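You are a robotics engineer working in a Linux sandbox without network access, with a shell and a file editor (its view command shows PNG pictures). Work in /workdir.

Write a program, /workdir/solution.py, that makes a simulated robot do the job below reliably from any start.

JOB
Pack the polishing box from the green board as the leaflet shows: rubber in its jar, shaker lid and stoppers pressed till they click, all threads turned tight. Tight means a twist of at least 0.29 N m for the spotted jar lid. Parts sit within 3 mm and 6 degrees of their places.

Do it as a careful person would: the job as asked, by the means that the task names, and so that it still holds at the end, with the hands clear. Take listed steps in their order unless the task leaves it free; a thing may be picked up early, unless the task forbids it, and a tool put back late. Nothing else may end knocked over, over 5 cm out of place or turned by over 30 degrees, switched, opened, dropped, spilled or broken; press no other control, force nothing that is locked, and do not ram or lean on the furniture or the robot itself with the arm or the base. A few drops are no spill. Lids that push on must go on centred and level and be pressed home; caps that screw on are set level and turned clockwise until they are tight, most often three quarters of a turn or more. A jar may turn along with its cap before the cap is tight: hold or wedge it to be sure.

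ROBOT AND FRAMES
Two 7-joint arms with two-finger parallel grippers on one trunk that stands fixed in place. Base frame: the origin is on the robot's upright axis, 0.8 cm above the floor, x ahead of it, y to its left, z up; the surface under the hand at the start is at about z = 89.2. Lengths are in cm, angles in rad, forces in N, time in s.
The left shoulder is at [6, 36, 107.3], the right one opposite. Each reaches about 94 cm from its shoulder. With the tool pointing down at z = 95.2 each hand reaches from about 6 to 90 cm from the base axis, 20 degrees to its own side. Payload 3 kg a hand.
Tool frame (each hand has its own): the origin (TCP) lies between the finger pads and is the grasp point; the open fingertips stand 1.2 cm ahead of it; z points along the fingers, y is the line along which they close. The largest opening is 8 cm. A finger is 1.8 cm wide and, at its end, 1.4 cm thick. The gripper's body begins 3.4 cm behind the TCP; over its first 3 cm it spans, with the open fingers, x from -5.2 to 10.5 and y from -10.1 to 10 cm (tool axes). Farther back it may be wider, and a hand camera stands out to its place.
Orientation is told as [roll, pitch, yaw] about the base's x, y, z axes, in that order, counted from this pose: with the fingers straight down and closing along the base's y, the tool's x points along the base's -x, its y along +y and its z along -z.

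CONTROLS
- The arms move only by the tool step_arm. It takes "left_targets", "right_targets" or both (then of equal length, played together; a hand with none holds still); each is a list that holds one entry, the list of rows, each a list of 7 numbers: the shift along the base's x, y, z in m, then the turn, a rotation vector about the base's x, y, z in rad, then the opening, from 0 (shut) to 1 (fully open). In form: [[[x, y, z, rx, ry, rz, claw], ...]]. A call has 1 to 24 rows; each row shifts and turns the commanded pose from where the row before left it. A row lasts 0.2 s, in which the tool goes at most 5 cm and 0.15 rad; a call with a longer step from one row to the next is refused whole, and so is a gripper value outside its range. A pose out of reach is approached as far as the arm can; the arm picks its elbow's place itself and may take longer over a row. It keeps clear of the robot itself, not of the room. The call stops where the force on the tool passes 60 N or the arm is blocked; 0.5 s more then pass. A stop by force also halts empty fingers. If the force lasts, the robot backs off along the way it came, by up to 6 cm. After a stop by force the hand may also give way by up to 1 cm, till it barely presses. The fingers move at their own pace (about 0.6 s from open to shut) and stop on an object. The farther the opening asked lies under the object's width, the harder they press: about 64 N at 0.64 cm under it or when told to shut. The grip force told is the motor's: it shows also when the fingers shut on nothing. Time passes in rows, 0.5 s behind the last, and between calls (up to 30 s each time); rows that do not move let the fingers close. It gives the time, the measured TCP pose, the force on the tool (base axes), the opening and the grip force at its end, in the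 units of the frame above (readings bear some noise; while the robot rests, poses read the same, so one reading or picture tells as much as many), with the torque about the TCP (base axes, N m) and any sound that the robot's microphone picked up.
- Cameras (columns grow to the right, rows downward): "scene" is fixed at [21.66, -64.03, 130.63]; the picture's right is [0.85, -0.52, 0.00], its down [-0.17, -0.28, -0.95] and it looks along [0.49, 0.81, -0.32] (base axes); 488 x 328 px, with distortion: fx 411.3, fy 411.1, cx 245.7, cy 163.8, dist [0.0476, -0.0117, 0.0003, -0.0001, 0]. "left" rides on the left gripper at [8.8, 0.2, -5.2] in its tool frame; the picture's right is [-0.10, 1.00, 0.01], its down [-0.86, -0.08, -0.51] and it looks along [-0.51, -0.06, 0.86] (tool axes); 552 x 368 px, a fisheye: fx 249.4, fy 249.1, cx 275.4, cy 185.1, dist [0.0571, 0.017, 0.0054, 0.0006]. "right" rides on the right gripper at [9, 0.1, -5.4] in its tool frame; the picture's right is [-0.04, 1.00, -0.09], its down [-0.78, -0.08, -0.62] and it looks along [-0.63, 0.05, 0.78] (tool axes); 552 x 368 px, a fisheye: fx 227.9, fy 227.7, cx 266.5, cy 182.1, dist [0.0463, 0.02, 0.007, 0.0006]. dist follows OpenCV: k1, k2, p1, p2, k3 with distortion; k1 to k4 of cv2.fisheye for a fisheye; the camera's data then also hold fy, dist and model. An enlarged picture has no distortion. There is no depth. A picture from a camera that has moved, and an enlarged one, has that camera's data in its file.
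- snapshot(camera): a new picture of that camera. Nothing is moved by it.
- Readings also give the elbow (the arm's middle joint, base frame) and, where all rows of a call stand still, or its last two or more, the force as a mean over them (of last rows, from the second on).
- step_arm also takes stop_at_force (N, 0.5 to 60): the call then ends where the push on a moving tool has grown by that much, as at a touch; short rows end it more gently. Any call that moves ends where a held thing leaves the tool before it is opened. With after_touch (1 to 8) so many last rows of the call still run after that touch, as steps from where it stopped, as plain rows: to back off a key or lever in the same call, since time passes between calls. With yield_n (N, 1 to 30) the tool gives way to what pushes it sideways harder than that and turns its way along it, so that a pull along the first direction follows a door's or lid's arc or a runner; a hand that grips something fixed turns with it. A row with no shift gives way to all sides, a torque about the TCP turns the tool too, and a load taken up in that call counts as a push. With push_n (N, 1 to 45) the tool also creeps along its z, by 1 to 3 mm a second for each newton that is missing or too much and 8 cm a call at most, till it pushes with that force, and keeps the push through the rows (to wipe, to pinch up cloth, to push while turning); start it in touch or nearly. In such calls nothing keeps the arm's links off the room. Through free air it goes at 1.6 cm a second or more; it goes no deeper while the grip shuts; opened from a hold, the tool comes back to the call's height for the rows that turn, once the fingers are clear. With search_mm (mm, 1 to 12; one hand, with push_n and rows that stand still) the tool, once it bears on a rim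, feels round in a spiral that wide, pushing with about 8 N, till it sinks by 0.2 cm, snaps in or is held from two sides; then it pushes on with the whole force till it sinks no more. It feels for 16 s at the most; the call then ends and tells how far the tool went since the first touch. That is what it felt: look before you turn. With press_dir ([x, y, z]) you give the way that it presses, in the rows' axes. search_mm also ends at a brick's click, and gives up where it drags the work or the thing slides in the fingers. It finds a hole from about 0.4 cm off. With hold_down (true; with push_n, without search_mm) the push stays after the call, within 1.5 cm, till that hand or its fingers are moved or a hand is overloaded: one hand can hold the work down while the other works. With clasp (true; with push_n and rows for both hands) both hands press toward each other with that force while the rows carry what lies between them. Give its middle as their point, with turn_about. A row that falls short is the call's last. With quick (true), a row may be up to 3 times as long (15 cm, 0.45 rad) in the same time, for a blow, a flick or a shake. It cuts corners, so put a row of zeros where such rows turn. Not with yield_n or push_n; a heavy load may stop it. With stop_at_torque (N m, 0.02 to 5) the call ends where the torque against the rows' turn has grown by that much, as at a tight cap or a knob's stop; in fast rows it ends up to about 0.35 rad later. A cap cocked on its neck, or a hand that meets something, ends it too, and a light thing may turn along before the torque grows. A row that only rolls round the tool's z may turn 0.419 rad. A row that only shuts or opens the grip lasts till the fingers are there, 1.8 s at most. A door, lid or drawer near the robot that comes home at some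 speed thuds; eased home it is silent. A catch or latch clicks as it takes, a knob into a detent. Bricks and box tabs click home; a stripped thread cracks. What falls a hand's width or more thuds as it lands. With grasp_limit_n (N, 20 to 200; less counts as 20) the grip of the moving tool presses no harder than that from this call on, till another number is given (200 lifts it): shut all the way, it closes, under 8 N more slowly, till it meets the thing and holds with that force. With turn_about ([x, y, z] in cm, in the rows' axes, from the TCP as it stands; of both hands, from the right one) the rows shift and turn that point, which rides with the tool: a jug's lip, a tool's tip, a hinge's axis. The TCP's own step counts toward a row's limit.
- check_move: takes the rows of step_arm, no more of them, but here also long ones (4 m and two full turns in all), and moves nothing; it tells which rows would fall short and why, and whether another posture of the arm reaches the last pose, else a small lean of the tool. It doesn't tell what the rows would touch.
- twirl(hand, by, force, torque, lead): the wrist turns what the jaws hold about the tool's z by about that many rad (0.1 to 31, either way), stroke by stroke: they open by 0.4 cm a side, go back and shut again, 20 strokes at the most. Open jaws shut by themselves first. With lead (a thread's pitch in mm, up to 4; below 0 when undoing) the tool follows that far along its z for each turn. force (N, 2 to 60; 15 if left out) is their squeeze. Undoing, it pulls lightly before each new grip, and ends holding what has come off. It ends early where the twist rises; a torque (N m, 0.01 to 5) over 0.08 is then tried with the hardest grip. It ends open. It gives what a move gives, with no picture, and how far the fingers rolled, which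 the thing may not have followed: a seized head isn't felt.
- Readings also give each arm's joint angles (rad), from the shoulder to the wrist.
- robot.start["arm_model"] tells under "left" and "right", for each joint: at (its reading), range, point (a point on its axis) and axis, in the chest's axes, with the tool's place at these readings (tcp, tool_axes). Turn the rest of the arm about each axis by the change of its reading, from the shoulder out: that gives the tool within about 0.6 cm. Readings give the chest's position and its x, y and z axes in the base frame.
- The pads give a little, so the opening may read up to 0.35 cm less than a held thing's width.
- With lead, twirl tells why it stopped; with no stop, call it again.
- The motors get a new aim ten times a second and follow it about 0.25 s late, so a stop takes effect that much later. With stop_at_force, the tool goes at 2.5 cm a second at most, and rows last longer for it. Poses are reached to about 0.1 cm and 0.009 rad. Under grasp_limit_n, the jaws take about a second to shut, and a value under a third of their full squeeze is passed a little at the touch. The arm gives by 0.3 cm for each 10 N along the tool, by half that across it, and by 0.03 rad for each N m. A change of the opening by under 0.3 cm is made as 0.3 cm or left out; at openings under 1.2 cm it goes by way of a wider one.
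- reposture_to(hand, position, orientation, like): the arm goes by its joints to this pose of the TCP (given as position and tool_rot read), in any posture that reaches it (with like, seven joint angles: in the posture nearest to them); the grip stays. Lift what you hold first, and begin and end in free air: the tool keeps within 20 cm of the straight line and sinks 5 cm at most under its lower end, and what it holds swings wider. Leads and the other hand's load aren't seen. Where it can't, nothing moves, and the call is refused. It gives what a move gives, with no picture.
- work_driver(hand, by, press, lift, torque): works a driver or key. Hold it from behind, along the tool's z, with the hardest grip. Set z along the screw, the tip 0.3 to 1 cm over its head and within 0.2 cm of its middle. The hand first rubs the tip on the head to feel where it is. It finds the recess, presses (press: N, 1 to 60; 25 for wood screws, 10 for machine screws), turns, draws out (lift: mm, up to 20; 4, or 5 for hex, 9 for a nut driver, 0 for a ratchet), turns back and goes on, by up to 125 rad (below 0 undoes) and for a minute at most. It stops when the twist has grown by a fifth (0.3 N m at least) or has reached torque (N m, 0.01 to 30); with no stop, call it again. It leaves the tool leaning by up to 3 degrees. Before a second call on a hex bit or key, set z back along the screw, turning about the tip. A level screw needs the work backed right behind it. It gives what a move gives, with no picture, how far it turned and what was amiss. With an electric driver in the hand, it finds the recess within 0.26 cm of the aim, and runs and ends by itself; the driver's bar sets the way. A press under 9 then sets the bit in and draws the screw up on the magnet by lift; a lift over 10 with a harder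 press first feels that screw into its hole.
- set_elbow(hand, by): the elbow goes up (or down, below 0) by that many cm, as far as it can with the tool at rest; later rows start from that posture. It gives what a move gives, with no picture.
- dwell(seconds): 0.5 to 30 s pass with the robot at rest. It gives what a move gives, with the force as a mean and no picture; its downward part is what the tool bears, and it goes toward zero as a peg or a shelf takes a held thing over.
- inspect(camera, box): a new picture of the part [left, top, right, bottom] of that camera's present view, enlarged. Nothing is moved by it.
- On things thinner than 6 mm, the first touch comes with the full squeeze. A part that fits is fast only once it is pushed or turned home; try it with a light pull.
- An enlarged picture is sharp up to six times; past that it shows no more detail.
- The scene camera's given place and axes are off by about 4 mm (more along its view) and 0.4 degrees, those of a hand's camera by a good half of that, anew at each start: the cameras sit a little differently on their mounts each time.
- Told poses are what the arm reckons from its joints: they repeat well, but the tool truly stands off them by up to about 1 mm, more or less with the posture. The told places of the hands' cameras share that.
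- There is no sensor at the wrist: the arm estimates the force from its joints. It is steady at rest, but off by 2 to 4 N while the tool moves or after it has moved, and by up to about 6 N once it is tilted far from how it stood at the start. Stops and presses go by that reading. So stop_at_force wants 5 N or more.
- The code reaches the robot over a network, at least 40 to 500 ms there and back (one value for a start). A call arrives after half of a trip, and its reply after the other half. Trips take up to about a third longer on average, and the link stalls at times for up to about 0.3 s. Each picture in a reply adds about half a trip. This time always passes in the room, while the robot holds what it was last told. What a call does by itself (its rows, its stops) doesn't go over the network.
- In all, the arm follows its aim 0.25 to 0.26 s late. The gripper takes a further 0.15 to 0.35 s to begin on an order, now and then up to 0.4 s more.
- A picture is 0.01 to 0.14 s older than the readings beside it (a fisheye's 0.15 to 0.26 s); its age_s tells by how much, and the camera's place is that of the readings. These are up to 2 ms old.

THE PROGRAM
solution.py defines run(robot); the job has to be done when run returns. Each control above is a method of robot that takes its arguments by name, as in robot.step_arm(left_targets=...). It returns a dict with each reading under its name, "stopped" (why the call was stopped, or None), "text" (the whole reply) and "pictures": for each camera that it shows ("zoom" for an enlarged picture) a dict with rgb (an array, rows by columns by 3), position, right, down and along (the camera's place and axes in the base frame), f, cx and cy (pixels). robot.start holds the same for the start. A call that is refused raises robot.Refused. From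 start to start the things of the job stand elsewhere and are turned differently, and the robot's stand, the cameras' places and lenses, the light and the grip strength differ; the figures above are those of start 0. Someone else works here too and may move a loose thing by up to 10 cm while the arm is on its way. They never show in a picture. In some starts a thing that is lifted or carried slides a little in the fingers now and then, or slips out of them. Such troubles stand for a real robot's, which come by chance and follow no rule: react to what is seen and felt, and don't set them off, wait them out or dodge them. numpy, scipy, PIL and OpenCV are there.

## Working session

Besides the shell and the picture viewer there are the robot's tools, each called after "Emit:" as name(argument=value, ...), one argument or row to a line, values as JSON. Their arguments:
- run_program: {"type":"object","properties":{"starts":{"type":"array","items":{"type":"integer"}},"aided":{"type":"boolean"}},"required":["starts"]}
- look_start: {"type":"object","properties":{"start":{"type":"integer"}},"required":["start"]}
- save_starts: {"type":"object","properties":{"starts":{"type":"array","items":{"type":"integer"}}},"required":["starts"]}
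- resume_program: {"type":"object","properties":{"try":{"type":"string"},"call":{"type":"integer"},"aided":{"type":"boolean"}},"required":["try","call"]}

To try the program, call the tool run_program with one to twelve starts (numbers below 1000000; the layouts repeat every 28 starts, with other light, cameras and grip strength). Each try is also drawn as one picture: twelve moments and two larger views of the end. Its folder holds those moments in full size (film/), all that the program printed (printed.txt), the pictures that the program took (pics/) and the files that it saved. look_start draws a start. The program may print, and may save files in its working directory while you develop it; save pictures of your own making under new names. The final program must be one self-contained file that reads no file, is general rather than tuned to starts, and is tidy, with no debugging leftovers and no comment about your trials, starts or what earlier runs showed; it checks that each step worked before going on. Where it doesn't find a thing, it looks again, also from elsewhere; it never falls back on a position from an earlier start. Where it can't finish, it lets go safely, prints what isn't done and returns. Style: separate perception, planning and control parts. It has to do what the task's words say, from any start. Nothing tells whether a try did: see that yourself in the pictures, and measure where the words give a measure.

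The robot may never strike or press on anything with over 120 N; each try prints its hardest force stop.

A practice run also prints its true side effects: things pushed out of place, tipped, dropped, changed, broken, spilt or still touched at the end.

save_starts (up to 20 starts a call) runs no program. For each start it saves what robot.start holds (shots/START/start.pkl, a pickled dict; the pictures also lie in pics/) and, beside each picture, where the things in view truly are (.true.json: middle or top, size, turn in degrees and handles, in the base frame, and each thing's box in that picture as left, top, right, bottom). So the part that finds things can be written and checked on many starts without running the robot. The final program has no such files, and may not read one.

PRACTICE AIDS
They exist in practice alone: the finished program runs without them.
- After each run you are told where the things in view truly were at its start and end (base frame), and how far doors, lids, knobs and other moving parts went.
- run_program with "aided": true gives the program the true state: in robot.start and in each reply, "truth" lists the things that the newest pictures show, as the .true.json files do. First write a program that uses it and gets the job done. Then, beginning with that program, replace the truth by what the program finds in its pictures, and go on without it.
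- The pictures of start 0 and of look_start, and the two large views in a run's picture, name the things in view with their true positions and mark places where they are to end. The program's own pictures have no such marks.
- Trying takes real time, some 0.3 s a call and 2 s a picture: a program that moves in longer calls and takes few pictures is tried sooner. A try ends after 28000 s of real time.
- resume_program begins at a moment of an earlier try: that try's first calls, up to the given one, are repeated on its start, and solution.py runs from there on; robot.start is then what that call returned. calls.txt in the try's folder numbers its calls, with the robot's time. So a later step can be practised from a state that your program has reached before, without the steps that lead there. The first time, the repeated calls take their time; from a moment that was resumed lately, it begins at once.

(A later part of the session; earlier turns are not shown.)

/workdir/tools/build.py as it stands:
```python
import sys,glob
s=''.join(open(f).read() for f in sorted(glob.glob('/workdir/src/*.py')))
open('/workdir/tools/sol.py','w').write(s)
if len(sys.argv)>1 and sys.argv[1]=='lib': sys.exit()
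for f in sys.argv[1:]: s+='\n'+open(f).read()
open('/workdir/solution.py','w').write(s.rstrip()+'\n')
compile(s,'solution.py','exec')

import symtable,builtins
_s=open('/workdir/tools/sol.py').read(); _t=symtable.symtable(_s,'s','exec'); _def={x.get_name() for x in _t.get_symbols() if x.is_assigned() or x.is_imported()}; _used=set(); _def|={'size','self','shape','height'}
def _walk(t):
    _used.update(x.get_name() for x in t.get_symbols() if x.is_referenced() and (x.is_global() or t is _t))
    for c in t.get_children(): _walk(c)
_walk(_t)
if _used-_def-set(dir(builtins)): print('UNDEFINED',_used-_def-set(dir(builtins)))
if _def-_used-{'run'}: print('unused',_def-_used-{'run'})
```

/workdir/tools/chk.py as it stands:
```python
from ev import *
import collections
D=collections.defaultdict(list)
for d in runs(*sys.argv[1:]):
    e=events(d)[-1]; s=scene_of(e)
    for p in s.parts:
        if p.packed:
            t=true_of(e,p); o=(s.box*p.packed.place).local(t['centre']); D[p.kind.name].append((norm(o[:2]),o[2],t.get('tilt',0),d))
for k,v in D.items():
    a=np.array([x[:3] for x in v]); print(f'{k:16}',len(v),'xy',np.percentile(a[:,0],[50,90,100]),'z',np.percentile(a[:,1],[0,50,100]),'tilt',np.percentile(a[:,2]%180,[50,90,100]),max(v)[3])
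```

```bash
cd /workdir && cp solution.py bak/final_v3.py && ./py tools/chk.py 056 2>&1 | tail -20; cat src/76_finish.py src/78_job.py
```

```text
TIGHT, DEAD_STOP, PRESS = 0.29, 0.8, 45.0
RUN_DOWN, NOTCH, ROCK, MOST_TILT, SLIP = 4.9, 0.04, 0.025, 0.32, 0.8


class Closer:
    """Presses or screws home a part that has been set on its host."""

    def __init__(self, body, scene, part):
        self.body, self.scene, self.part = body, scene, part

    def approach(self, plans, opening):
        """Hovers over the first of the plans, each a hand and its poses, that the arm can carry out."""
        for name, poses in sorted(plans, key=lambda plan: self.body.hands[plan[0]].is_parked):
            hand = self.body.choose(name)
            hand.opening = opening
            legs = self.body.way(hand, poses[0].shifted(1.6 * Z))
            if hand.reaches(*legs, poses):
                hand.go(sum(legs, []), rest=1)
                hand.settle(poses[0].shifted(1.6 * Z), 0.08)
                return hand, poses
        raise Setback(f"no hand gets at the {self.part.kind.name}")

    def press(self):
        """Presses with the shut fingers till the part has clicked."""
        hand, _ = self.approach(presses(self.scene, self.body.arms, self.part), 0.0)
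        if not 0.2 < hand.feel(-2.4 * Z, 1.1, 1.6) < 1.25:
            raise Setback(f"the {self.part.kind.name} is not on its place")
        clicked = False
        for force in (25, PRESS, PRESS, *[None] * 6):
            if clicked or norm(hand.force) > 52:
                break
            if force:
                hand.push(force)
            else:
                hand.send([hand.aim.shifted(-0.12 * Z)] * 2)
            clicked = self.body.heard_click()
        hand.follow([hand.aim.shifted(3 * Z)], 0.7)
        if not clicked:
            raise Setback(f"the {self.part.kind.name} did not click")

    def screw(self):
        """Runs the lid down its thread, then tightens it till the twist is high enough."""
        turned = 0.0
        while turned < RUN_DOWN:
            hand, room = self.take_lid()
            while turned < RUN_DOWN and room >= 2 * STROKE:
                self.twist(hand, 2 * STROKE, 5, push_n=18, press_dir=[0, 0, -1])
                turned, room = turned + 2 * STROKE, room - 2 * STROKE
            self.leave_lid(hand)
        twists = [0.0]
        for push in (25, 16, 30, 20):
            twists.append(self.tighten(-push * Z))
            if twists[-1] > 2 * TIGHT or min(twists[-2:]) > 1.6 * TIGHT:
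                return
        raise Setback(f"the {self.part.kind.name} did not get tight")

    def tighten(self, force):
        """Wedges the jar in its pocket and turns the lid on, notch by notch; gives the most twist felt.

        The wedging adds drag of its own, so a twist short of a dead stop has to last for some notches.
        """
        hand, room = self.take_lid()
        idle, lowest, twists = hand.twist, hand.pose.p[2] - SLIP, [0.0]
        self.wedge(hand, force, lowest)
        while len(twists) <= min(room / NOTCH, 22) and hand.pose.p[2] > lowest:
            twists.append(self.twist(hand, NOTCH, 2) - idle)
            if twists[-1] > DEAD_STOP or sum(twist > 2 * TIGHT for twist in twists) > 7:
                break
        held = hand.pose.p[2] > lowest
        drift = self.leave_lid(hand) - idle
        return max(twists) - drift / 2 if held else 0.0

    def wedge(self, hand, force, lowest):
        """Tilts the jar under this force till it binds in its pocket: along the jaws, toward the middle of the box."""
        way = turn(-4 * NOTCH * Z) @ hand.pose.R[:, 1]
        axis, moments = np.cross(Z, way) * np.sign(way @ (self.scene.box.p - hand.pose.p)), []
        hand.bear(force, lowest)
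        while len(moments) < MOST_TILT / ROCK and hand.pose.p[2] > lowest:
            self.rock(hand, ROCK * axis)
            hand.bear(force, lowest)
            moments.append(-hand.reading("moment") @ axis)
            if len(moments) > 4 and moments[-1] > np.median(moments) + 0.55:
                return

    @staticmethod
    def rock(hand, rotvec):
        """Tilts the jar by its lid, about its foot."""
        hand.send([hand.aim.turned(turn(rotvec), hand.aim.p - 0.8 * JAR.shape.height * Z)] * 2)

    def take_lid(self):
        """Grips the lid with all force; gives the hand and how far it can turn."""
        width = 2 * self.part.kind.shape.radius
        hand, poses = self.approach(strokes(self.scene, self.body.arms, self.part, width + 1.8), width + 1.8)
        stopped = hand.feel(poses[0].p - hand.pose.p, 1.6) > 0.3
        if not stopped:
            hand.grip(200)
        if stopped or abs(hand.width - width) > 0.4:
            hand.open(width + 1.8)
            raise Setback(f"the {self.part.kind.name} is not on its place")
        return hand, STROKE * (len(poses) - 1)

    @staticmethod
    def twist(hand, angle, rows, **options):
        """Turns clockwise in so many rows; gives the twist at the end."""
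        hand.send([hand.aim.turned(turn(row / rows * angle * hand.pose.axis)) for row in range(1, rows + 1)], **options)
        return hand.twist

    def leave_lid(self, hand):
        """Rights the jar, eases off and lets go; gives the twist that the hand reads without a load."""
        lowest, lean = hand.pose.p[2] - SLIP, lean_and_spin(hand.pose.R)[0]
        count = int(norm(lean) / (3 * ROCK))
        for _ in range(count):
            self.rock(hand, -lean / count)
            hand.bear(-18 * Z, lowest)
        hand.bear(-TOUCH * Z, lowest)
        hand.open(2 * self.part.kind.shape.radius + 1.8)
        idle = hand.twist
        hand.follow([hand.aim.shifted(2.5 * Z)], 0.7)
        return idle


class Packer:
    """Works through the leaflet, looking again and retrying after each setback."""

    def __init__(self, robot):
        self.scene = Scene()
        self.body = Body(robot, self.scene)
        self.lookout = Lookout(self.body, self.scene)

    def work(self):
        """Packs all that is left and looks it over; where it gets stuck, it starts over from a new survey."""
        stuck = False
        for _ in range(3):
            if stuck:
                self.lookout.survey_again()
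            try:
                for group in GROUPS:
                    self.pack(group)
                self.lookout.review()
                stuck = False
            except Setback as setback:
                print(f"Stuck: {setback}.")
                stuck = True
            if not self.scene.pending(STEPS):
                return

    def pack(self, group):
        """Does these steps, whose order is free."""
        for _ in range(20 * len(group)):
            if not self.scene.pending(group):
                return
            self.advance(self.scene.pending(group))
        raise Setback("too many setbacks")

    def next_handling(self, pairs):
        """The best move that brings the part of one of these pairs nearer to the place of its step."""
        def urgency(pair):
            return self.scene.covers(WALLS, pair[1].pose.p), round(pair[1].pose.axis[2])

        for _ in range(3):
            for step, part in sorted(pairs, key=urgency, reverse=True):
                seat = Seat(self.scene.box * step.place, step.depth, step.short, step)
                for move in Planner(self.scene, self.body.arms, part).plan(seat):
                    handling = (Carry if move.grasp else Drag)(self.body, self.scene, move)
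                    if handling.is_possible():
                        return handling
            self.lookout.locate(part)
            self.scene.trim_clutter(part.pose.p)
        raise Setback(f"no way was found to fetch the {part.kind.name}")

    def advance(self, pending):
        """Finishes a step whose part is in its place, or else moves a part."""
        pairs = [(step, part) for step in pending for part in self.scene.loose if part.kind is step.kind]
        for step, part in pairs:
            if self.scene.is_seated(step, part.pose):
                return self.attempt(part, lambda: self.finish(step, part))
        handling = self.next_handling(pairs)
        self.attempt(handling.part, lambda: self.carry_out(handling))

    def attempt(self, part, action):
        try:
            action()
        except Shifted as setback:
            print(f"Planning anew: {setback}.")
        except Setback as setback:
            print(f"Looking again: {setback}.")
            self.lookout.follow_box()
            self.lookout.locate(part)

    def carry_out(self, handling):
        handling.run()
        if handling.bumped:
            self.lookout.follow_box()
        if handling.move.seat.step:
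            self.lookout.confirm(handling.part, handling.move.seat.depth)
        else:
            handling.part.pose = handling.move.seat.pose
            self.lookout.locate(handling.part)

    def finish(self, step, part):
        """Closes the part if it is a lid or a stopper, and ticks off its step."""
        part.pose = self.scene.box * step.place
        if step.finish:
            getattr(Closer(self.body, self.scene, part), step.finish)()
        part.packed = step
        if step.finish == "screw":
            self.lookout.follow_box()

    def withdraw(self):
        for hand in self.body.hands.values():
            with suppress(Setback):
                self.body.park(hand)


def run(robot):
    packer = Packer(robot)
    try:
        packer.lookout.survey(robot.start["pictures"])
        packer.work()
    except Setback as setback:
        print(f"Stopped: {setback}.")
    packer.withdraw()
    left = [step.name for step in packer.scene.pending(STEPS)]
    print("Not done: " + ", ".join(left) if left else "The box is packed.")
```

View /workdir/runs/056_start199/film.png

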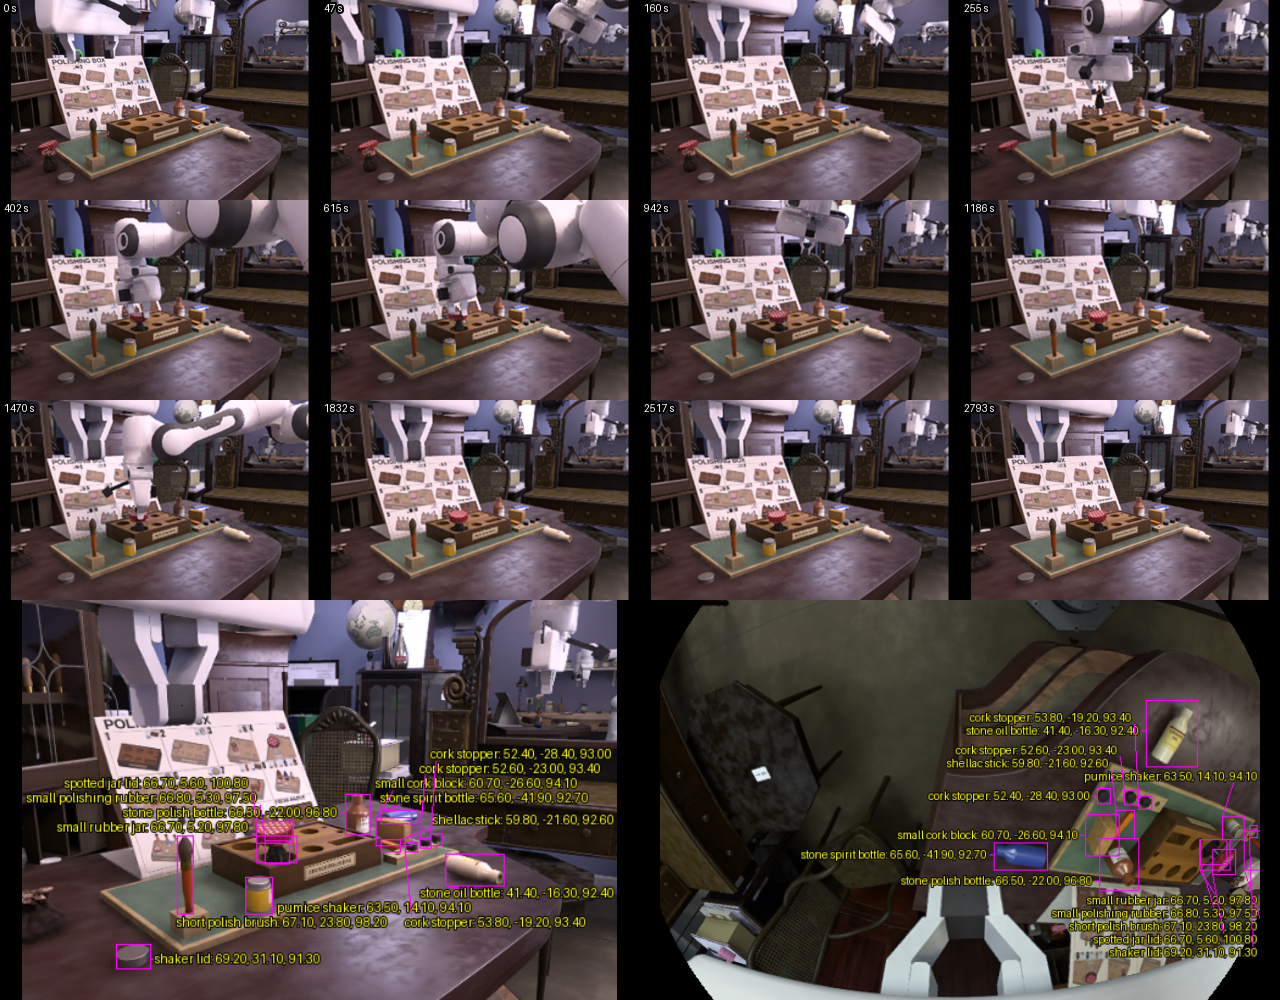

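```bash
cd /workdir && cat src/74_handler.py; cat tools/resume.py; cat exp/log.py
```

```text
class Shifted(Setback):
    """The part lies otherwise than was planned for; the scene already tells how."""


class Handling:
    """One move of one part, as a hand carries it out."""

    def __init__(self, body, scene, move):
        self.body, self.scene, self.move, self.part = body, scene, move, move.part
        self.hand = body.choose(move.reaches[0].hand)
        self.relief = Relief(scene, self.part)
        self.bumped = False

    def is_possible(self):
        """Whether the fingers' ways in and out are free, and the arm agrees that it gets to pick and place."""
        hand, (pick, place) = self.hand, (reach.tool for reach in self.move.reaches[:2])
        for reach in self.move.reaches[:2]:
            way = [reach.tool.shifted(height * retreat_of(reach.tool)) for height in (0.6, 1.2, 2.0, 3.0)]
            if self.relief.room(hand.model, *stack(way), reach.opening).min() < LEAST_ROOM:
                return False
        up, across, down = self.body.way(hand, pick)
        lift, over, lower = route(hand.model, self.relief, pick, place, self.laden(pick.inverse() * self.part.pose))
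        return hand.reaches(up + across, down[-2:] + lift[-1:], over, lower)

    def laden(self, held):
        return np.vstack([self.hand.cloud, held.apply(self.part.kind.shape.skin[::15])])

    def approach(self, more):
        """Hovers over the part, having checked on the way how it lies; gives the tool's pose at the part.

        The jaws open by up to more beyond the planned opening.
        """
        hand, part, reach = self.hand, self.part, self.move.reaches[0]
        planned, back = part.pose, retreat_of(reach.tool)
        height = planned.apply(part.kind.shape.skin)[:, 2].max() + 2.4 - reach.tool.p[2]
        hand.opening = widest_opening(self.relief, reach.tool, reach.opening, more)
        up, across, down = self.body.way(hand, reach.tool.shifted(height * back))
        views = []
        for poses, radius in ((up + across, 12), (down, 7)):
            hand.go(poses, rest=2)
            views.append(hand.picture(planned.p, radius))
            pose = Finder(self.scene, part, views, True).recheck()
            if pose is None:
                part.mishaps += (reach.tool,)
                raise Setback(f"the {part.kind.name} is not where it was")
        part.pose = Pose(pose.p, part.kind.shape.aligned(pose.R, planned.R))
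        centred = part.pose * planned.inverse() * reach.tool
        for share in (0, 0.5, 1) if part.pose.is_near(planned, 0.8, 0.3) else ():
            tool = centred.toward(reach.tool, share)
            way = stack([tool.shifted(rise * back) for rise in steps(0, height, 1)])
            best = widest_opening(self.relief, tool, reach.opening, more)
            opening = best if best < hand.opening - JAW_STEP else hand.opening
            room = min(*self.relief.room(hand.model, *way, opening), hand.model.postures(*way).spare[0])
            if room >= 0 and tool.is_near(centred, 0.13, 0.07):
                if opening < hand.opening:
                    hand.open(opening)
                hand.settle(tool.shifted(height * back), 0.08)
                return tool
        raise Shifted(f"the {part.kind.name} has shifted")


class Drag(Handling):
    """Slides the part along, with the shut fingertips on its top."""

    def run(self):
        hand, (start, end) = self.hand, (reach.tool for reach in self.move.reaches)
        gap = norm(self.approach(0.0).p - hand.pose.p)
        self.bumped = hand.feel(-(gap + 0.6) * Z, gap) > 0.15
        if self.bumped:
            push = np.clip(hand.force[2] + 8, 5, 14)
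            hand.follow([end.shifted(hand.aim.p - start.p)], 0.4, push_n=push, press_dir=[0, 0, -1])
        hand.follow([hand.aim.shifted(Z)], 0.5)
        self.body.rise(hand)


class Carry(Handling):
    """Takes the part, brings it to its seat and lets go; held is its pose in the tool's frame."""

    held = None

    def run(self):
        self.take()
        self.body.heard_click()
        self.part.carries += 1
        try:
            self.bring(self.move.seat, self.move.reaches[1].tool)
        except Setback:
            self.part.mishaps += (self.move.reaches[1].tool,)
            if self.holds():
                self.set_aside()
            raise

    def holds(self):
        return self.hand.opening == 0 and -0.6 < self.hand.width - self.move.grasp.width < 0.35

    def check_hold(self):
        if not self.holds():
            raise Setback(f"the {self.part.kind.name} slipped out")

    def take(self):
        hand, part = self.hand, self.part
        tool = self.approach(2.4)
        shift = tool.p - hand.pose.p
        if hand.feel(shift, 1.1, norm(shift)) < 0.3:
            self.held = squared(part.kind.shape, hand.pose.inverse() * part.pose, self.move.grasp)
            hand.grip(part.kind.squeeze)
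        if not self.holds():
            part.mishaps += (tool,)
            self.release()
            raise Setback(f"the {part.kind.name} was missed")

    def regard(self, target, radius):
        """Measures how the part lies between the pads, in a picture that also shows the target."""
        self.check_hold()
        view = self.hand.picture(target, radius)
        self.held = Finder(self.scene, self.part, [view], True).in_hand(self.held, self.bumped)
        return view

    def haul(self, poses, stride=2.5):
        try:
            self.hand.go(poses, stride, 2)
        finally:
            self.part.pose = self.hand.pose * self.held
            self.check_hold()

    def tool_for(self, pose, like):
        """The tool pose, turned about as like is, that puts the held part at this pose."""
        return Pose(pose.p, self.part.kind.shape.aligned(pose.R, like.R @ self.held.R)) * self.held.inverse()

    def bring(self, seat, place):
        """Lifts the part, carries it over the seat, lowers it in and lets go."""
        hand, above = self.hand, (seat.depth + 0.9) * Z
        self.haul(route(hand.model, self.relief, hand.aim, place, self.laden(self.held))[0], 1.0)
        hover = self.tool_for(seat.pose, place).shifted(above + 1.5 * Z)
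        _, across, down = route(hand.model, self.relief, hand.aim, hover, self.laden(self.held))
        self.haul(across + down)
        for search_mm in (3, 5, 6, 4):
            place = self.aim(seat, above)
            if self.lower(seat, place, search_mm):
                self.part.pose = Pose(seat.pose.p, place.R @ self.held.R) if seat.step is None else seat.pose
                return self.release()
            self.bumped = True
            self.haul([hand.aim.shifted((place.p[2] - hand.pose.p[2] + 0.5) * Z + above)], 0.5)
        raise Setback(f"the {self.part.kind.name} did not go into its place")

    def aim(self, seat, above):
        """Brings the part to hover over the seat, as one picture shows both; gives the tool's pose at the seat."""
        hand = self.hand
        for _ in range(4):
            view = self.regard(self.part.pose.p - 0.4 * self.part.kind.shape.height * Z, 8)
            place = self.tool_for(sighted_place(self.scene, seat, view), hand.pose)
            room = self.relief.room(hand.model, *stack([place.shifted(above)]), hand.width)[0]
            if room < -0.2 or not place.is_near(hand.pose, np.inf, 0.35):
                raise Setback(f"the {self.part.kind.name} has turned in the fingers")
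            steady = place.shifted(above).is_near(hand.pose, 0.2, 0.04)
            hand.settle(place.shifted(above))
            self.part.pose = hand.pose * self.held
            if steady:
                break
        return place

    def lower(self, seat, place, search_mm):
        """Lowers the part by feel, searching round where it catches; tells whether it bears at the right depth."""
        hand = self.hand
        if self.part.kind.soft and seat.step:
            stop = self.relief.finger_sinkage(*stack([place]), hand.width + 2 * GAP, 0.25)[0, 0] + 0.15
            return hand.feel((place.p[2] + np.clip(stop, 0, seat.short) - hand.pose.p[2]) * Z, 0.9) < 1
        left, highest = hand.pose.p[2] - place.p[2], seat.short + (min((seat.depth - seat.short) / 2, 0.6) or 0.6)
        leeway, give = 0.5 if seat.step and seat.step.host else 1.5, 0.0
        if hand.feel(-(left + leeway + 0.3) * Z, left - seat.depth, left - seat.short, left + 0.4) < 0.15:
            return False
        for _ in range(2 if seat.depth else 0):
            caught = hand.pose.p[2]
            if caught - place.p[2] > highest:
                self.bumped, give = True, 0.15
                hand.push(12, search_mm=search_mm)
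            if caught - hand.pose.p[2] < 0.2:
                break
        off = hand.pose.p - place.p
        return hand.clicked or (-leeway < off[2] < highest - give and norm(off[:2]) < leeway)

    def release(self):
        hand = self.hand
        if hand.opening == 0:
            hand.open(widest_opening(self.relief, hand.pose, min(hand.width + 2 * GAP, WIDEST), 1.4))
        hand.follow([hand.aim.shifted(2 * retreat_of(hand.aim))], 0.7)
        self.body.rise(hand)

    def set_aside(self):
        """Puts the held part down wherever that can be done, or else back where it was."""
        hand = self.hand
        planner = Planner(self.scene, {hand.name: hand.model}, self.part, [Grasp(self.held.inverse(), hand.width, 0)])
        pick = self.move.reaches[0].tool
        try:
            self.bring(*planner.unloading(hand.name) or (Seat(pick * self.held, short=1.0), pick))
        finally:
            if self.holds():
                hand.feel(-CRUISE * Z)
                self.release()
"""resume.py RUNDIR CALL [count]: builds a solution that takes up the state saved at the advance with that call number"""
import sys,pickle,base64,zlib,subprocess,numpy as np
def events(d):
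    f=open(f'/workdir/runs/{d}/events.pkl','rb')
    while True:
        try: yield pickle.load(f)
        except EOFError: return
if __name__=='__main__':
    d,n=sys.argv[1],int(sys.argv[2])
    S=[e for e in events(d) if e['kind']=='advance' and e['n']==n][0]
    S['start']=pickle.load(open(f'/workdir/runs/{d}/start.pkl','rb')); S['count']=int(sys.argv[3]) if len(sys.argv)>3 else 0
    for p in S['start']['pictures'].values(): p['rgb']=np.zeros_like(p['rgb'])
    open('/tmp/res.py','w').write(f"RESUME=pickle.loads(zlib.decompress(base64.b64decode({base64.b64encode(zlib.compress(pickle.dumps(S)))!r})))\n")
    subprocess.run(['python3','/workdir/tools/build.py','/workdir/exp/log.py','/tmp/res.py',*sys.argv[4:]])
# ---- dev harness ----
import pickle,time,traceback,builtins,base64,zlib
cv2.setNumThreads(1)
TN={'stone polish bottle':'polish bottle','stone spirit bottle':'spirit bottle','stone oil bottle':'oil bottle','small rubber jar':'jar','small polishing rubber':'rubber','pumice shaker':'shaker','short polish brush':'brush','small cork block':'cork block','cork stopper':'stopper'}
class G: log=None; n=0; t=0; truth={}; packer=None; ev=None; depth=0; texts=set(); fresh=[]
def L(*a): print(' '*G.depth+' '.join(str(x) for x in a),file=G.log)
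def r2(v,d=2): return [round(float(x),d)+0 for x in v]
def note_truth(T):
    out=[]; G.fresh=T
    for t in T:
        name=TN.get(t['name'],t['name']); c=np.array(t['centre'])
        if name=='stopper':
            old=[k for k in G.truth if k.startswith('stopper')]
            near=[k for k in old if norm(np.array(G.truth[k]['centre'])-c)<1.2]
            gone=[k for k in old if all(norm(np.array(G.truth[k]['centre'])-u['centre'])>=1.2 for u in T if u['name']==t['name'])]
            name=near[0] if near else f'stopper{len(old)}' if len(old)<3 else min(gone or old,key=lambda k:(-G.truth[k].get('moved',0) if G.truth[k].get('moved',0)>G.n-8 else 0,norm(np.array(G.truth[k]['centre'])-c)))
        o=G.truth.get(name); t=dict(t); G.truth[name]=t
        t['ref']=o['ref'] if o else (c,t.get('tilt',0)); t['moved']=o['moved'] if o else 0
        if norm(t['ref'][0]-c)>.15 or abs(t['ref'][1]-t.get('tilt',0))>2:
            t['ref']=(c,t.get('tilt',0)); t['moved']=G.n; out.append(f"{name}@{t['centre']} y{t.get('yaw')} t{t.get('tilt',0)}")
    return out
def sw(r,h,least=22):
    a=G.packer.body.arms[h]; T=Pose(r[h+'_position'],Rotation.from_euler('xyz',r[h+'_tool_rot']).as_matrix()@DOWN); w=a.postures(*stack([T])).wrist[0]-a.shoulder
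    el=np.array(r[h+'_elbow'])-a.shoulder; u=unit(w); el-=u*(el@u); up=unit(Z-u*u[2]); s=np.degrees(np.arctan2(el@np.cross(up,u),el@up))
    return [f"SW{s:.0f} ez{r[h+'_elbow'][2]:.0f} q{r2(r[h+'_joint angles'],1)}"]*int(abs(s)>=least)
class Proxy:
    def __init__(s,r): s.r=r; s.start=r.start; s.Refused=r.Refused
    def __getattr__(s,k):
        def f(**a):
            try: r=getattr(s.r,k)(**a)
            except s.r.Refused as e: G.n+=1; L(G.n,k,'REFUSED',e); raise
            G.n+=1; G.t=r.get('t',G.t); mv=note_truth(r.get('truth') or [])
            if k=='step_arm':
                h='left' if 'left_targets' in a else 'right'; o={x:v for x,v in a.items() if 'targets' not in x and x!='press_dir'}
                extra=[l for l in r['text'].split('\n') if not re.match(r'(t:|left_|right_|chest|left joints|right joints|hardest press|stops so far)',l)]
                L(f"{G.n} {G.t:.0f}s {h[0]}{len(a[h+'_targets'][0])}",r[h+'_position'],r2(r[h+'_tool_rot']),'F',r2(r[h+'_ft_force'],0),'Mz',r[h+'_moment'][2],'w',r[h+'_grip_width'],o or '','|'.join(extra)[:230],*mv,*sw(r,h))
            elif k in ('set_elbow','reposture_to'): L(G.n,k,r[a['hand']+'_position'],*sw(r,a['hand'],0),*mv,r['stopped'] or '')
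            elif k=='check_move':
                if 'every row is in reach' not in r['text']: L(G.n,'check',r['text'][:200].replace('\n','|'))
            else: L(G.n,k,*mv)
            return r
        return f
pp=lambda P:None if P is None else (P.p,P.R)
def state():
    k=G.packer; s=k.scene
    return dict(n=G.n,box=pp(s.box),board=pp(s.board),leaflet=pp(s.leaflet),parts=[(pp(p.pose),bool(p.packed)) for p in s.parts],done=[STEPS.index(x) for x in s.done],
      hands={n:(pp(h.aim),h.opening,pp(h.lens_offset)) for n,h in k.body.hands.items()},truth=dict(G.truth),gains={n:h.gains for n,h in k.body.hands.items()})
def event(kind,**a): pickle.dump(dict(kind=kind,**state(),**a),G.ev); G.ev.flush()
def err(part,pose=None):
    pose=pose or part.pose
    if pose is None: return f'{part.kind.name}: none'
    T=[t for n,t in G.truth.items() if n.rstrip('012')==part.kind.name]; s=f'{part.kind.name}: {r2(pose.p)} tilt {np.degrees(angle_between(pose.axis,Z)):.0f}'
    if T: t=min(T,key=lambda t:norm(pose.p-t['centre'])); s+=f" err {r2(pose.p-t['centre'])} true tilt {t.get('tilt',0)}"
    return s
def hook(cls,name,before=None,after=None):
    f=getattr(cls,name) if cls else globals()[name]
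    def g(*a,**k):
        if before: L('>',name,before(*a,**k))
        G.depth+=1; G.stack.append(name)
        try: r=f(*a,**k)
        except Setback as e: L('!',name,e); raise
        finally: G.depth-=1; G.stack.pop()
        if after: L('<',name,after(r,*a,**k))
        return r
    setattr(cls,name,g) if cls else globals().__setitem__(name,g)
MAXSET=7; G.setbacks=0; G.stack=[]; G.carry=None
lean=lambda P:int(np.degrees(angle_between(P.axis,-Z))+.5)*(1 if P.R[2,0]>=0 else -1)
def _adv(k,p):
    if G.setbacks>=MAXSET: raise Setback('dev limit')
    event('advance',clutter=k.scene.clutter.astype(np.float32),readings={x:v for x,v in k.body.hands['left'].readings.items() if x!='pictures'}); return f'=========== {[s.name for s in p]} call {G.n} t {G.t:.0f} cpu {time.process_time():.0f}'
def _run(c):
    G.carry=c; m=c.move; return f'{err(c.part)} {c.hand.name} leans {[lean(r.tool) for r in m.reaches]} w {m.grasp.width if m.grasp else "DRAG"} at {m.grasp and r2(m.grasp.tool.p)} cost {m.cost:.1f} to {r2(m.seat.pose.p)} {"SEAT" if m.seat.step else "rest"}'
def _pic(v,h,*a):
    c=G.carry; event('view',hand=h.name,tool=pp(v.tool),opening=v.opening,scale=v.scale,stack=list(G.stack),part=c and c.scene.parts.index(c.part),held=c and pp(getattr(c,"held",None)),step=c and c.move.seat.step and STEPS.index(c.move.seat.step))
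_p=Hand.picture
def _picture(h,*a): v=_p(h,*a); _pic(v,h); return v
Hand.picture=_picture
hook(Packer,'advance',_adv)
hook(Carry,'run',_run,lambda r,c:err(c.part))
hook(Drag,'run',_run,lambda r,c:err(c.part))
hook(Carry,'take',None,lambda r,c:err(c.part))
hook(Carry,'regard',None,lambda v,c,*a:err(c.part,c.hand.pose*c.held)+f' match {Finder(c.scene,c.part,[v],True).match(v.tool*c.held):.2f}')
hook(Carry,'lower',lambda c,s,p,*_:r2(p.p),lambda r,c,s,p,*_:f'{r} left {c.hand.pose.p[2]-p.p[2]:.2f}')
hook(Carry,'set_aside',lambda c:'')
hook(None,'sighted_place',None,lambda r,sc,s,v:r2(r.p-s.pose.p))
hook(Lookout,'locate',lambda l,p:err(p),lambda r,l,p:err(p))
hook(Lookout,'follow_box',None,lambda r,l:f"{r2(l.scene.box.p)} true {G.truth.get('fitted polishing box',{}).get('centre')} board {r2(l.scene.board.apply(.2*Y))} true {G.truth.get('baize work board',{}).get('centre')}")
hook(Closer,'tighten',None,lambda r,c,*w:f"{r and round(r,2)} {r2(w[0],0)} rel {G.truth and (G.truth['spotted jar lid']['yaw']-G.truth['jar']['yaw'])%360}")
hook(Closer,'take_lid',None,lambda r,c:f"grip {r[0].reading('grip_force')}")
hook(Lookout,'review',lambda l:'')
hook(Lookout,'confirm',None,lambda r,l,p,*a:err(p))
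hook(Finder,'shows_down',None,lambda r,f,s,*_:f'{r} '+(f.kind.name+' ')*('review' in G.stack)+str(r2([f.match(f.fit(f.part.pose.shifted(z*Z),(.1,.1,.1,.02,.02,.02))) for z in (0,s)])))
hook(Lookout,'survey',None,lambda r,l,*a:'\n'.join([f"box {r2(l.scene.box.p)} {np.degrees(heading_of(l.scene.box.R[:,0])):.1f} true {[(t['centre'],t['yaw']) for n,t in G.truth.items() if 'box' in n]} clutter {len(l.scene.clutter)}"]+[err(p) for p in l.scene.parts]))
for n in ('press','screw'): hook(Closer,n,lambda c:err(c.part),lambda r,c:f'{r} '+err(c.part))
def print(*a,**k):
    a=[str(x) for x in a]
    if 'file' in k or re.match('Stuck|Stopped|Not done|The box|.*Error',a[0],re.S): builtins.print(*[x[:60] if 'Not done' in x else x for x in a],**k)
    if 'file' not in k: L('PRINT',*a); G.setbacks+='Looking again' in a[0]
_i=Packer.__init__
def _init(k,robot):
    _i(k,robot); G.packer=k
    if RESUME:
        S=RESUME; P=lambda x:x and Pose(*x); s=k.scene; s.board=P(S.get('board',S['box'])); s.box,s.leaflet,s.clutter=P(S['box']),P(S['leaflet']),S['clutter'].astype(float); G.n=S['n']; G.truth=S['truth']
        for p,(a,b) in zip(s.parts,S['parts']): p.pose=P(a); p.packed=min((x for x in STEPS if x.kind is p.kind),key=lambda x:norm((s.box*x.place).p-p.pose.p)) if b else None
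        for n,h in k.body.hands.items(): a,h.opening,o=S['hands'][n]; h.aim,h.lens_offset=P(a),P(o); h.readings.update(S['readings']); h.gains=S.get('gains',{}).get(n,h.gains)
        k.lookout.survey=lambda *a:None
        if S.get('count'):
            adv=k.advance; left=[S['count']]
            def limited(p):
                if not left[0]: raise Setback('enough')
                left[0]-=1; return adv(p)
            k.advance=limited
Packer.__init__=_init
RESUME=None
_main=run
def run(robot):
    G.log=open('log.txt','w',buffering=1); G.ev=open('events.pkl','wb'); p=Proxy(robot)
    if RESUME: p.start=RESUME['start']
    else: note_truth(robot.start.get('truth') or [])
    pickle.dump(dict(p.start),open('start.pkl','wb'))
    try: _main(p)
    except Exception: L(traceback.format_exc()); print(traceback.format_exc()[-200:])
    L('END',G.n,G.t,'cpu',time.process_time()); event('end')
_t=Closer.twist
def _tw(h,a,r,**o):
    v=_t(h,a,r,**o)
    if r==2: G.tw.append(round(float(v),2))
    return v
Closer.twist=staticmethod(_tw); G.tw=[]
_ti=Closer.tighten
def _tig(s,*w):
    G.tw=[]; r=_ti(s,*w); L('BOX',G.tw); return r
Closer.tighten=_tig
hook(Closer,'wedge',None,lambda r,c,h,*a:f"BOX {lean(h.pose)} {r2(h.reading('moment'))} {r2(h.force,0)} {r2(h.pose.p)}")
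```

```bash
cd /workdir && ls runs/056_start199 && head -c 1500 runs/056_start199/calls.txt; echo; sed -n 150,175p runs/056_start199/calls.txt | cut -c1-200; cat src/70_hand.py; ./py tools/build.py exp/log.py
```

```text
calls.txt
film
film.png
pics
printed.txt
solution.py
1 4.0 s step_arm
2 4.5 s check_move
3 7.1 s step_arm
4 7.5 s inspect
5 12.2 s step_arm
6 15.6 s step_arm
7 16.1 s check_move
8 20.5 s step_arm
9 20.8 s inspect
10 21.6 s check_move
11 25.8 s step_arm
12 26.1 s inspect
13 26.8 s check_move
14 31.2 s step_arm
15 31.5 s inspect
16 32.1 s check_move
17 36.2 s step_arm
18 36.5 s inspect
19 37.2 s check_move
20 41.2 s step_arm
21 41.5 s inspect
22 42.2 s check_move
23 46.1 s step_arm
24 46.4 s inspect
25 47.3 s check_move
26 52.4 s step_arm
27 52.7 s inspect
28 57.9 s step_arm
29 58.4 s check_move
30 64.0 s step_arm
31 65.5 s step_arm
32 65.8 s inspect
33 66.5 s check_move
34 71.5 s step_arm
35 71.9 s inspect
36 72.5 s check_move
37 76.5 s step_arm
38 76.9 s inspect
39 77.6 s check_move
40 82.0 s step_arm
41 83.8 s set_elbow
42 84.1 s inspect
43 84.8 s check_move
44 88.2 s step_arm
45 88.5 s inspect
46 89.2 s check_move
47 91.8 s step_arm
48 92.2 s inspect
49 92.9 s check_move
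50 96.2 s step_arm
51 96.5 s inspect
52 127.0 s check_move
53 129.8 s step_arm
54 131.4 s set_elbow
55 131.8 s inspect
56 132.4 s check_move
57 135.7 s step_arm
58 136.0 s inspect
59 136.7 s check_move
60 139.9 s step_arm
61 140.2 s inspect
62 151.3 s step_arm
63 151.9 s check_move
64 156.3 s step_arm
65 156.6 s inspect
66 157.3 s check_move
67 160.1 s step_arm
68 160.4 s inspect
69 161.1 s check_move
70 165.1 s step_arm
71 165.4 s inspect
72 167.4 s check_move
73 170.0 s step_arm
74 170.3 s inspect
75 171.0 s check_move
76 173.7 s step_arm
77 175.3 s set_elb
150 325.7 s step_arm
151 327.0 s step_arm
152 329.0 s step_arm
153 331.4 s step_arm
154 333.2 s step_arm
155 335.0 s step_arm
156 336.8 s step_arm
157 338.7 s step_arm
158 340.5 s step_arm
159 342.3 s step_arm
160 344.2 s step_arm
161 346.0 s step_arm
162 347.8 s step_arm
163 349.6 s step_arm
164 350.9 s step_arm
165 352.1 s step_arm
166 354.1 s step_arm
167 355.8 s step_arm
168 356.3 s check_move
169 361.9 s step_arm
170 367.6 s step_arm
171 370.4 s step_arm
172 371.7 s step_arm
173 373.7 s step_arm
174 376.1 s step_arm
175 377.3 s step_arm

# ======================================================================================
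# Control
# ======================================================================================

class Setback(Exception):
    """A step did not go as planned; the caller looks again and retries."""


SAG = 1.2


class Hand:
    """Drives one arm and its camera."""

    def __init__(self, robot, readings, name):
        self.robot, self.readings, self.name = robot, readings, name
        self.model = ArmModel(robot.start["arm_model"][name], np.array(readings["chest position"]))
        self.lens = View(robot.start["pictures"][name])
        self.mount = self.pose.inverse() * self.lens.told
        self.lens_offset, self.gains = Pose(), np.ones(3)
        self.aim, self.opening = self.pose, min(self.width, WIDEST)
        self.home = Pose(self.model.shoulder + [32, 16 * self.model.side, 15], DOWN)
        self.first_joints, self.clicked = self.reading("joint angles"), False

    def reading(self, key):
        return np.array(self.readings[f"{self.name}_{key}"], float)

    @property
    def pose(self):
        return Pose(self.reading("position"), Rotation.from_euler("xyz", self.reading("tool_rot")).as_matrix() @ DOWN)

    @property
    def force(self):
        return self.reading("ft_force")

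    @property
    def twist(self):
        return -self.reading("moment") @ self.pose.axis

    @property
    def width(self):
        return float(self.reading("grip_width"))

    @property
    def sag(self):
        return self.model.sag(self.pose, self.reading("elbow"))

    @property
    def is_parked(self):
        return self.pose.is_near(self.home, 2, 0.2)

    @property
    def cloud(self):
        return np.vstack([BODY_CLOUD, cloud_of(finger_boxes(self.width) + finger_boxes(self.opening), 1.0)])

    def order(self, control, **arguments):
        """Calls one of the robot's controls and takes over the readings."""
        try:
            reply = getattr(self.robot, control)(**arguments)
        except self.robot.Refused as refusal:
            raise Setback(f"the robot refused an order ({refusal})") from refusal
        self.readings.update(reply)
        return reply

    def raise_elbow(self):
        """Brings the elbow, which wanders as the arm moves, back up to where the plans take it to be."""
        joints = self.reading("joint angles")
        if joints[3] < self.model.straight - 0.05:
            self.reposture(joints + np.array([0, -0.4, 0, 0.8, 0, -0.4, 0]))
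        if self.sag > SAG:
            self.order("set_elbow", hand=self.name, by=float(self.sag))

    def reposture(self, joints):
        """Brings the arm as near to these joint angles as the tool's pose allows; the tool swings about on the way."""
        self.order("reposture_to", hand=self.name, position=self.reading("position").tolist(),
                   orientation=self.reading("tool_rot").tolist(), like=joints.tolist())
        self.aim = self.pose

    def rows(self, poses):
        """The rows that lead from the commanded pose through these poses."""
        return [[*((b.p - a.p) / 100).tolist(), *rotvec_of(b.R @ a.R.T).tolist(), float(self.opening / WIDEST)]
                for a, b in zip([self.aim] + poses, poses)]

    def reaches(self, *legs):
        """Whether the arm can go along these runs of poses from where it is."""
        legs = [leg for leg in legs if leg]
        poses = [pose for leg in legs for pose in leg[::-int(np.ceil(len(leg) / (24 // len(legs))))][::-1]]
        try:
            reply = self.robot.check_move(**{f"{self.name}_targets": [self.rows(poses)]})
        except self.robot.Refused:
            return False
        return "every row is in reach" in reply["text"]

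    def send(self, poses, **options):
        """Plays up to 24 poses, one a row; tells whether they ran through."""
        reply = self.order("step_arm", **{f"{self.name}_targets": [self.rows(poses)]}, **options)
        self.clicked |= bool(re.search(r"heard:.*(click|snap)", reply["text"]))
        self.aim = self.pose if reply["stopped"] or "push_n" in options else poses[-1]
        unloaded = norm(self.force) < 8
        if unloaded and not self.aim.is_near(self.pose, 0.35, 0.03):
            self.aim = self.pose
        return not reply["stopped"] and ("out of reach" not in reply["text"] or poses[-1].is_near(self.pose, 0.6, 0.06))

    def follow(self, poses, stride=4.0, rest=0, **options):
        """Goes through the poses, by at most stride cm a row, then rests for so many rows."""
        fine = []
        for a, b in zip([self.aim] + poses, poses):
            count = max(norm(b.p - a.p) / stride, norm(rotvec_of(b.R @ a.R.T)) / 0.148, 1)
            fine += [a.toward(b, t) for t in steps(0, 1, 1 / count)[1:]]
        fine += fine[-1:] * rest
        return all(self.send(fine[i:i + 24], **options) for i in range(0, len(fine), 24))

    def go(self, poses, stride=4.0, rest=0):
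        """Goes through free air."""
        arrived = self.follow(poses, stride, rest) and norm(self.force) < 2.3 * TOUCH
        self.raise_elbow()
        if not arrived:
            raise Setback(f"the {self.name} arm stopped on its way")

    def settle(self, target, within=0.05):
        """Trims the commanded pose till the measured one lies on the target; its height matters less."""
        for gain in (1.0, 0.8, 0.6, 0.6):
            if self.pose.is_near(target, 0.2, 0.013) and norm((target.p - self.pose.p)[:2]) < within:
                return
            trimmed = self.aim.turned(target.R @ self.pose.R.T).shifted(target.p - self.pose.p)
            self.go([self.aim.toward(trimmed, gain)], 0.5, 1)

    def feel(self, shift, *contacts):
        """Goes by this shift unless it touches something, slowly where that is likely; tells how much is left."""
        way, length, start, marks = unit(shift), norm(shift), self.pose, [0.0]
        while marks[-1] < length:
            wary = any(-0.7 < marks[-1] - at < 0.35 for at in contacts)
            marks.append(min(marks[-1] + (0.12 if wary else 0.4), length))
        self.follow([self.aim.shifted(mark * way) for mark in marks[1:]], stop_at_force=TOUCH)
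        return length - (self.pose.p - start.p) @ way

    def push(self, force, rows=4, **options):
        """Pushes straight down."""
        return self.send([self.aim] * rows, push_n=force, press_dir=[0, 0, -1], **options)

    def bear(self, force, lowest):
        """Eases the push on what the hand holds to this force, by the arm's give, unless it sinks below lowest."""
        for _ in range(8):
            lacking = force + self.force
            if norm(lacking) > 3.5 and self.pose.p[2] > lowest:
                self.send([self.aim.shifted(min(0.035 * norm(lacking), 0.7) * unit(lacking))] * 2)

    def open(self, opening):
        self.opening = min(opening, WIDEST)
        self.send([self.aim] * 2)

    def grip(self, force):
        self.opening = 0.0
        self.send([self.aim] * 3, grasp_limit_n=force)

    def picture(self, target, radius):
        """An enlarged picture of the ball round the target."""
        camera = self.pose * self.mount
        centre, distance = self.lens.project(target, camera), norm(target - camera.p)
        half = max(self.lens.focal[0] * np.arctan(radius / distance), 46)
        centre = centre.clip(half / 2, self.lens.size - half / 2)
        low, high = np.maximum(centre - half, 0), np.minimum(centre + half, self.lens.size)
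        reply = self.robot.inspect(camera=self.name, box=[int(v) for v in (*low, *high)])
        view = View(reply["pictures"]["zoom"], self.name, None, self.width, distance)
        view.tool, view.pose = view.told * self.mount.inverse(), view.told * self.lens_offset
        view.gains = self.gains
        return view

    def wide_picture(self):
        return View(self.robot.snapshot(camera=self.name)["pictures"][self.name], self.name, self.pose, self.width)


class Body:
    """Both arms: one works while the other waits aside."""

    def __init__(self, robot, scene):
        self.scene, readings = scene, dict(robot.start)
        self.hands = {name: Hand(robot, readings, name) for name in HANDS}
        self.arms = {name: hand.model for name, hand in self.hands.items()}

    @property
    def working(self):
        return min(self.hands.values(), key=lambda hand: hand.is_parked)

    def heard_click(self):
        """Whether something has clicked since this was last asked."""
        heard = any(hand.clicked for hand in self.hands.values())
        for hand in self.hands.values():
            hand.clicked = False
        return heard

    def airspace(self):
        """The relief that an empty hand keeps above: higher than any part, wherever that may be."""
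        return Relief(self.scene, floor=CRUISE)

    def way(self, hand, end):
        return route(hand.model, self.airspace(), hand.aim, end, hand.cloud)

    def rise(self, hand):
        hand.follow(self.way(hand, hand.aim)[0], 2.0)
        hand.raise_elbow()

    def park(self, hand):
        if not hand.is_parked:
            hand.go(sum(self.way(hand, hand.home), []))

    def choose(self, name):
        """Gives this hand the table to itself."""
        for other in set(HANDS) - {name}:
            self.park(self.hands[other])
        hand = self.hands[name]
        if hand.sag > 2 * SAG:
            self.park(hand)
            with suppress(Setback):
                hand.reposture(hand.first_joints)
        return hand

    def nearest(self, point):
        return min(HANDS, key=lambda name: norm(point - self.arms[name].shoulder))

    def look(self, hand, target, radius, distance, sight, like=None):
        """Goes to where the hand sees the target about along sight, and takes a picture."""
        hand.opening, insist = 0.0, 0.25 if like is None else 2.0
        like = hand.aim.R if like is None else like
        for pose in viewpoints(hand.model, hand.mount, self.airspace(), target, distance, sight, like, insist)[:30:2]:
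            legs = self.way(hand, pose)
            if hand.reaches(*legs):
                hand.go(sum(legs, []), rest=2)
                return hand.picture(target, radius)
        raise Setback(f"the {hand.name} hand finds no place to look from")
```

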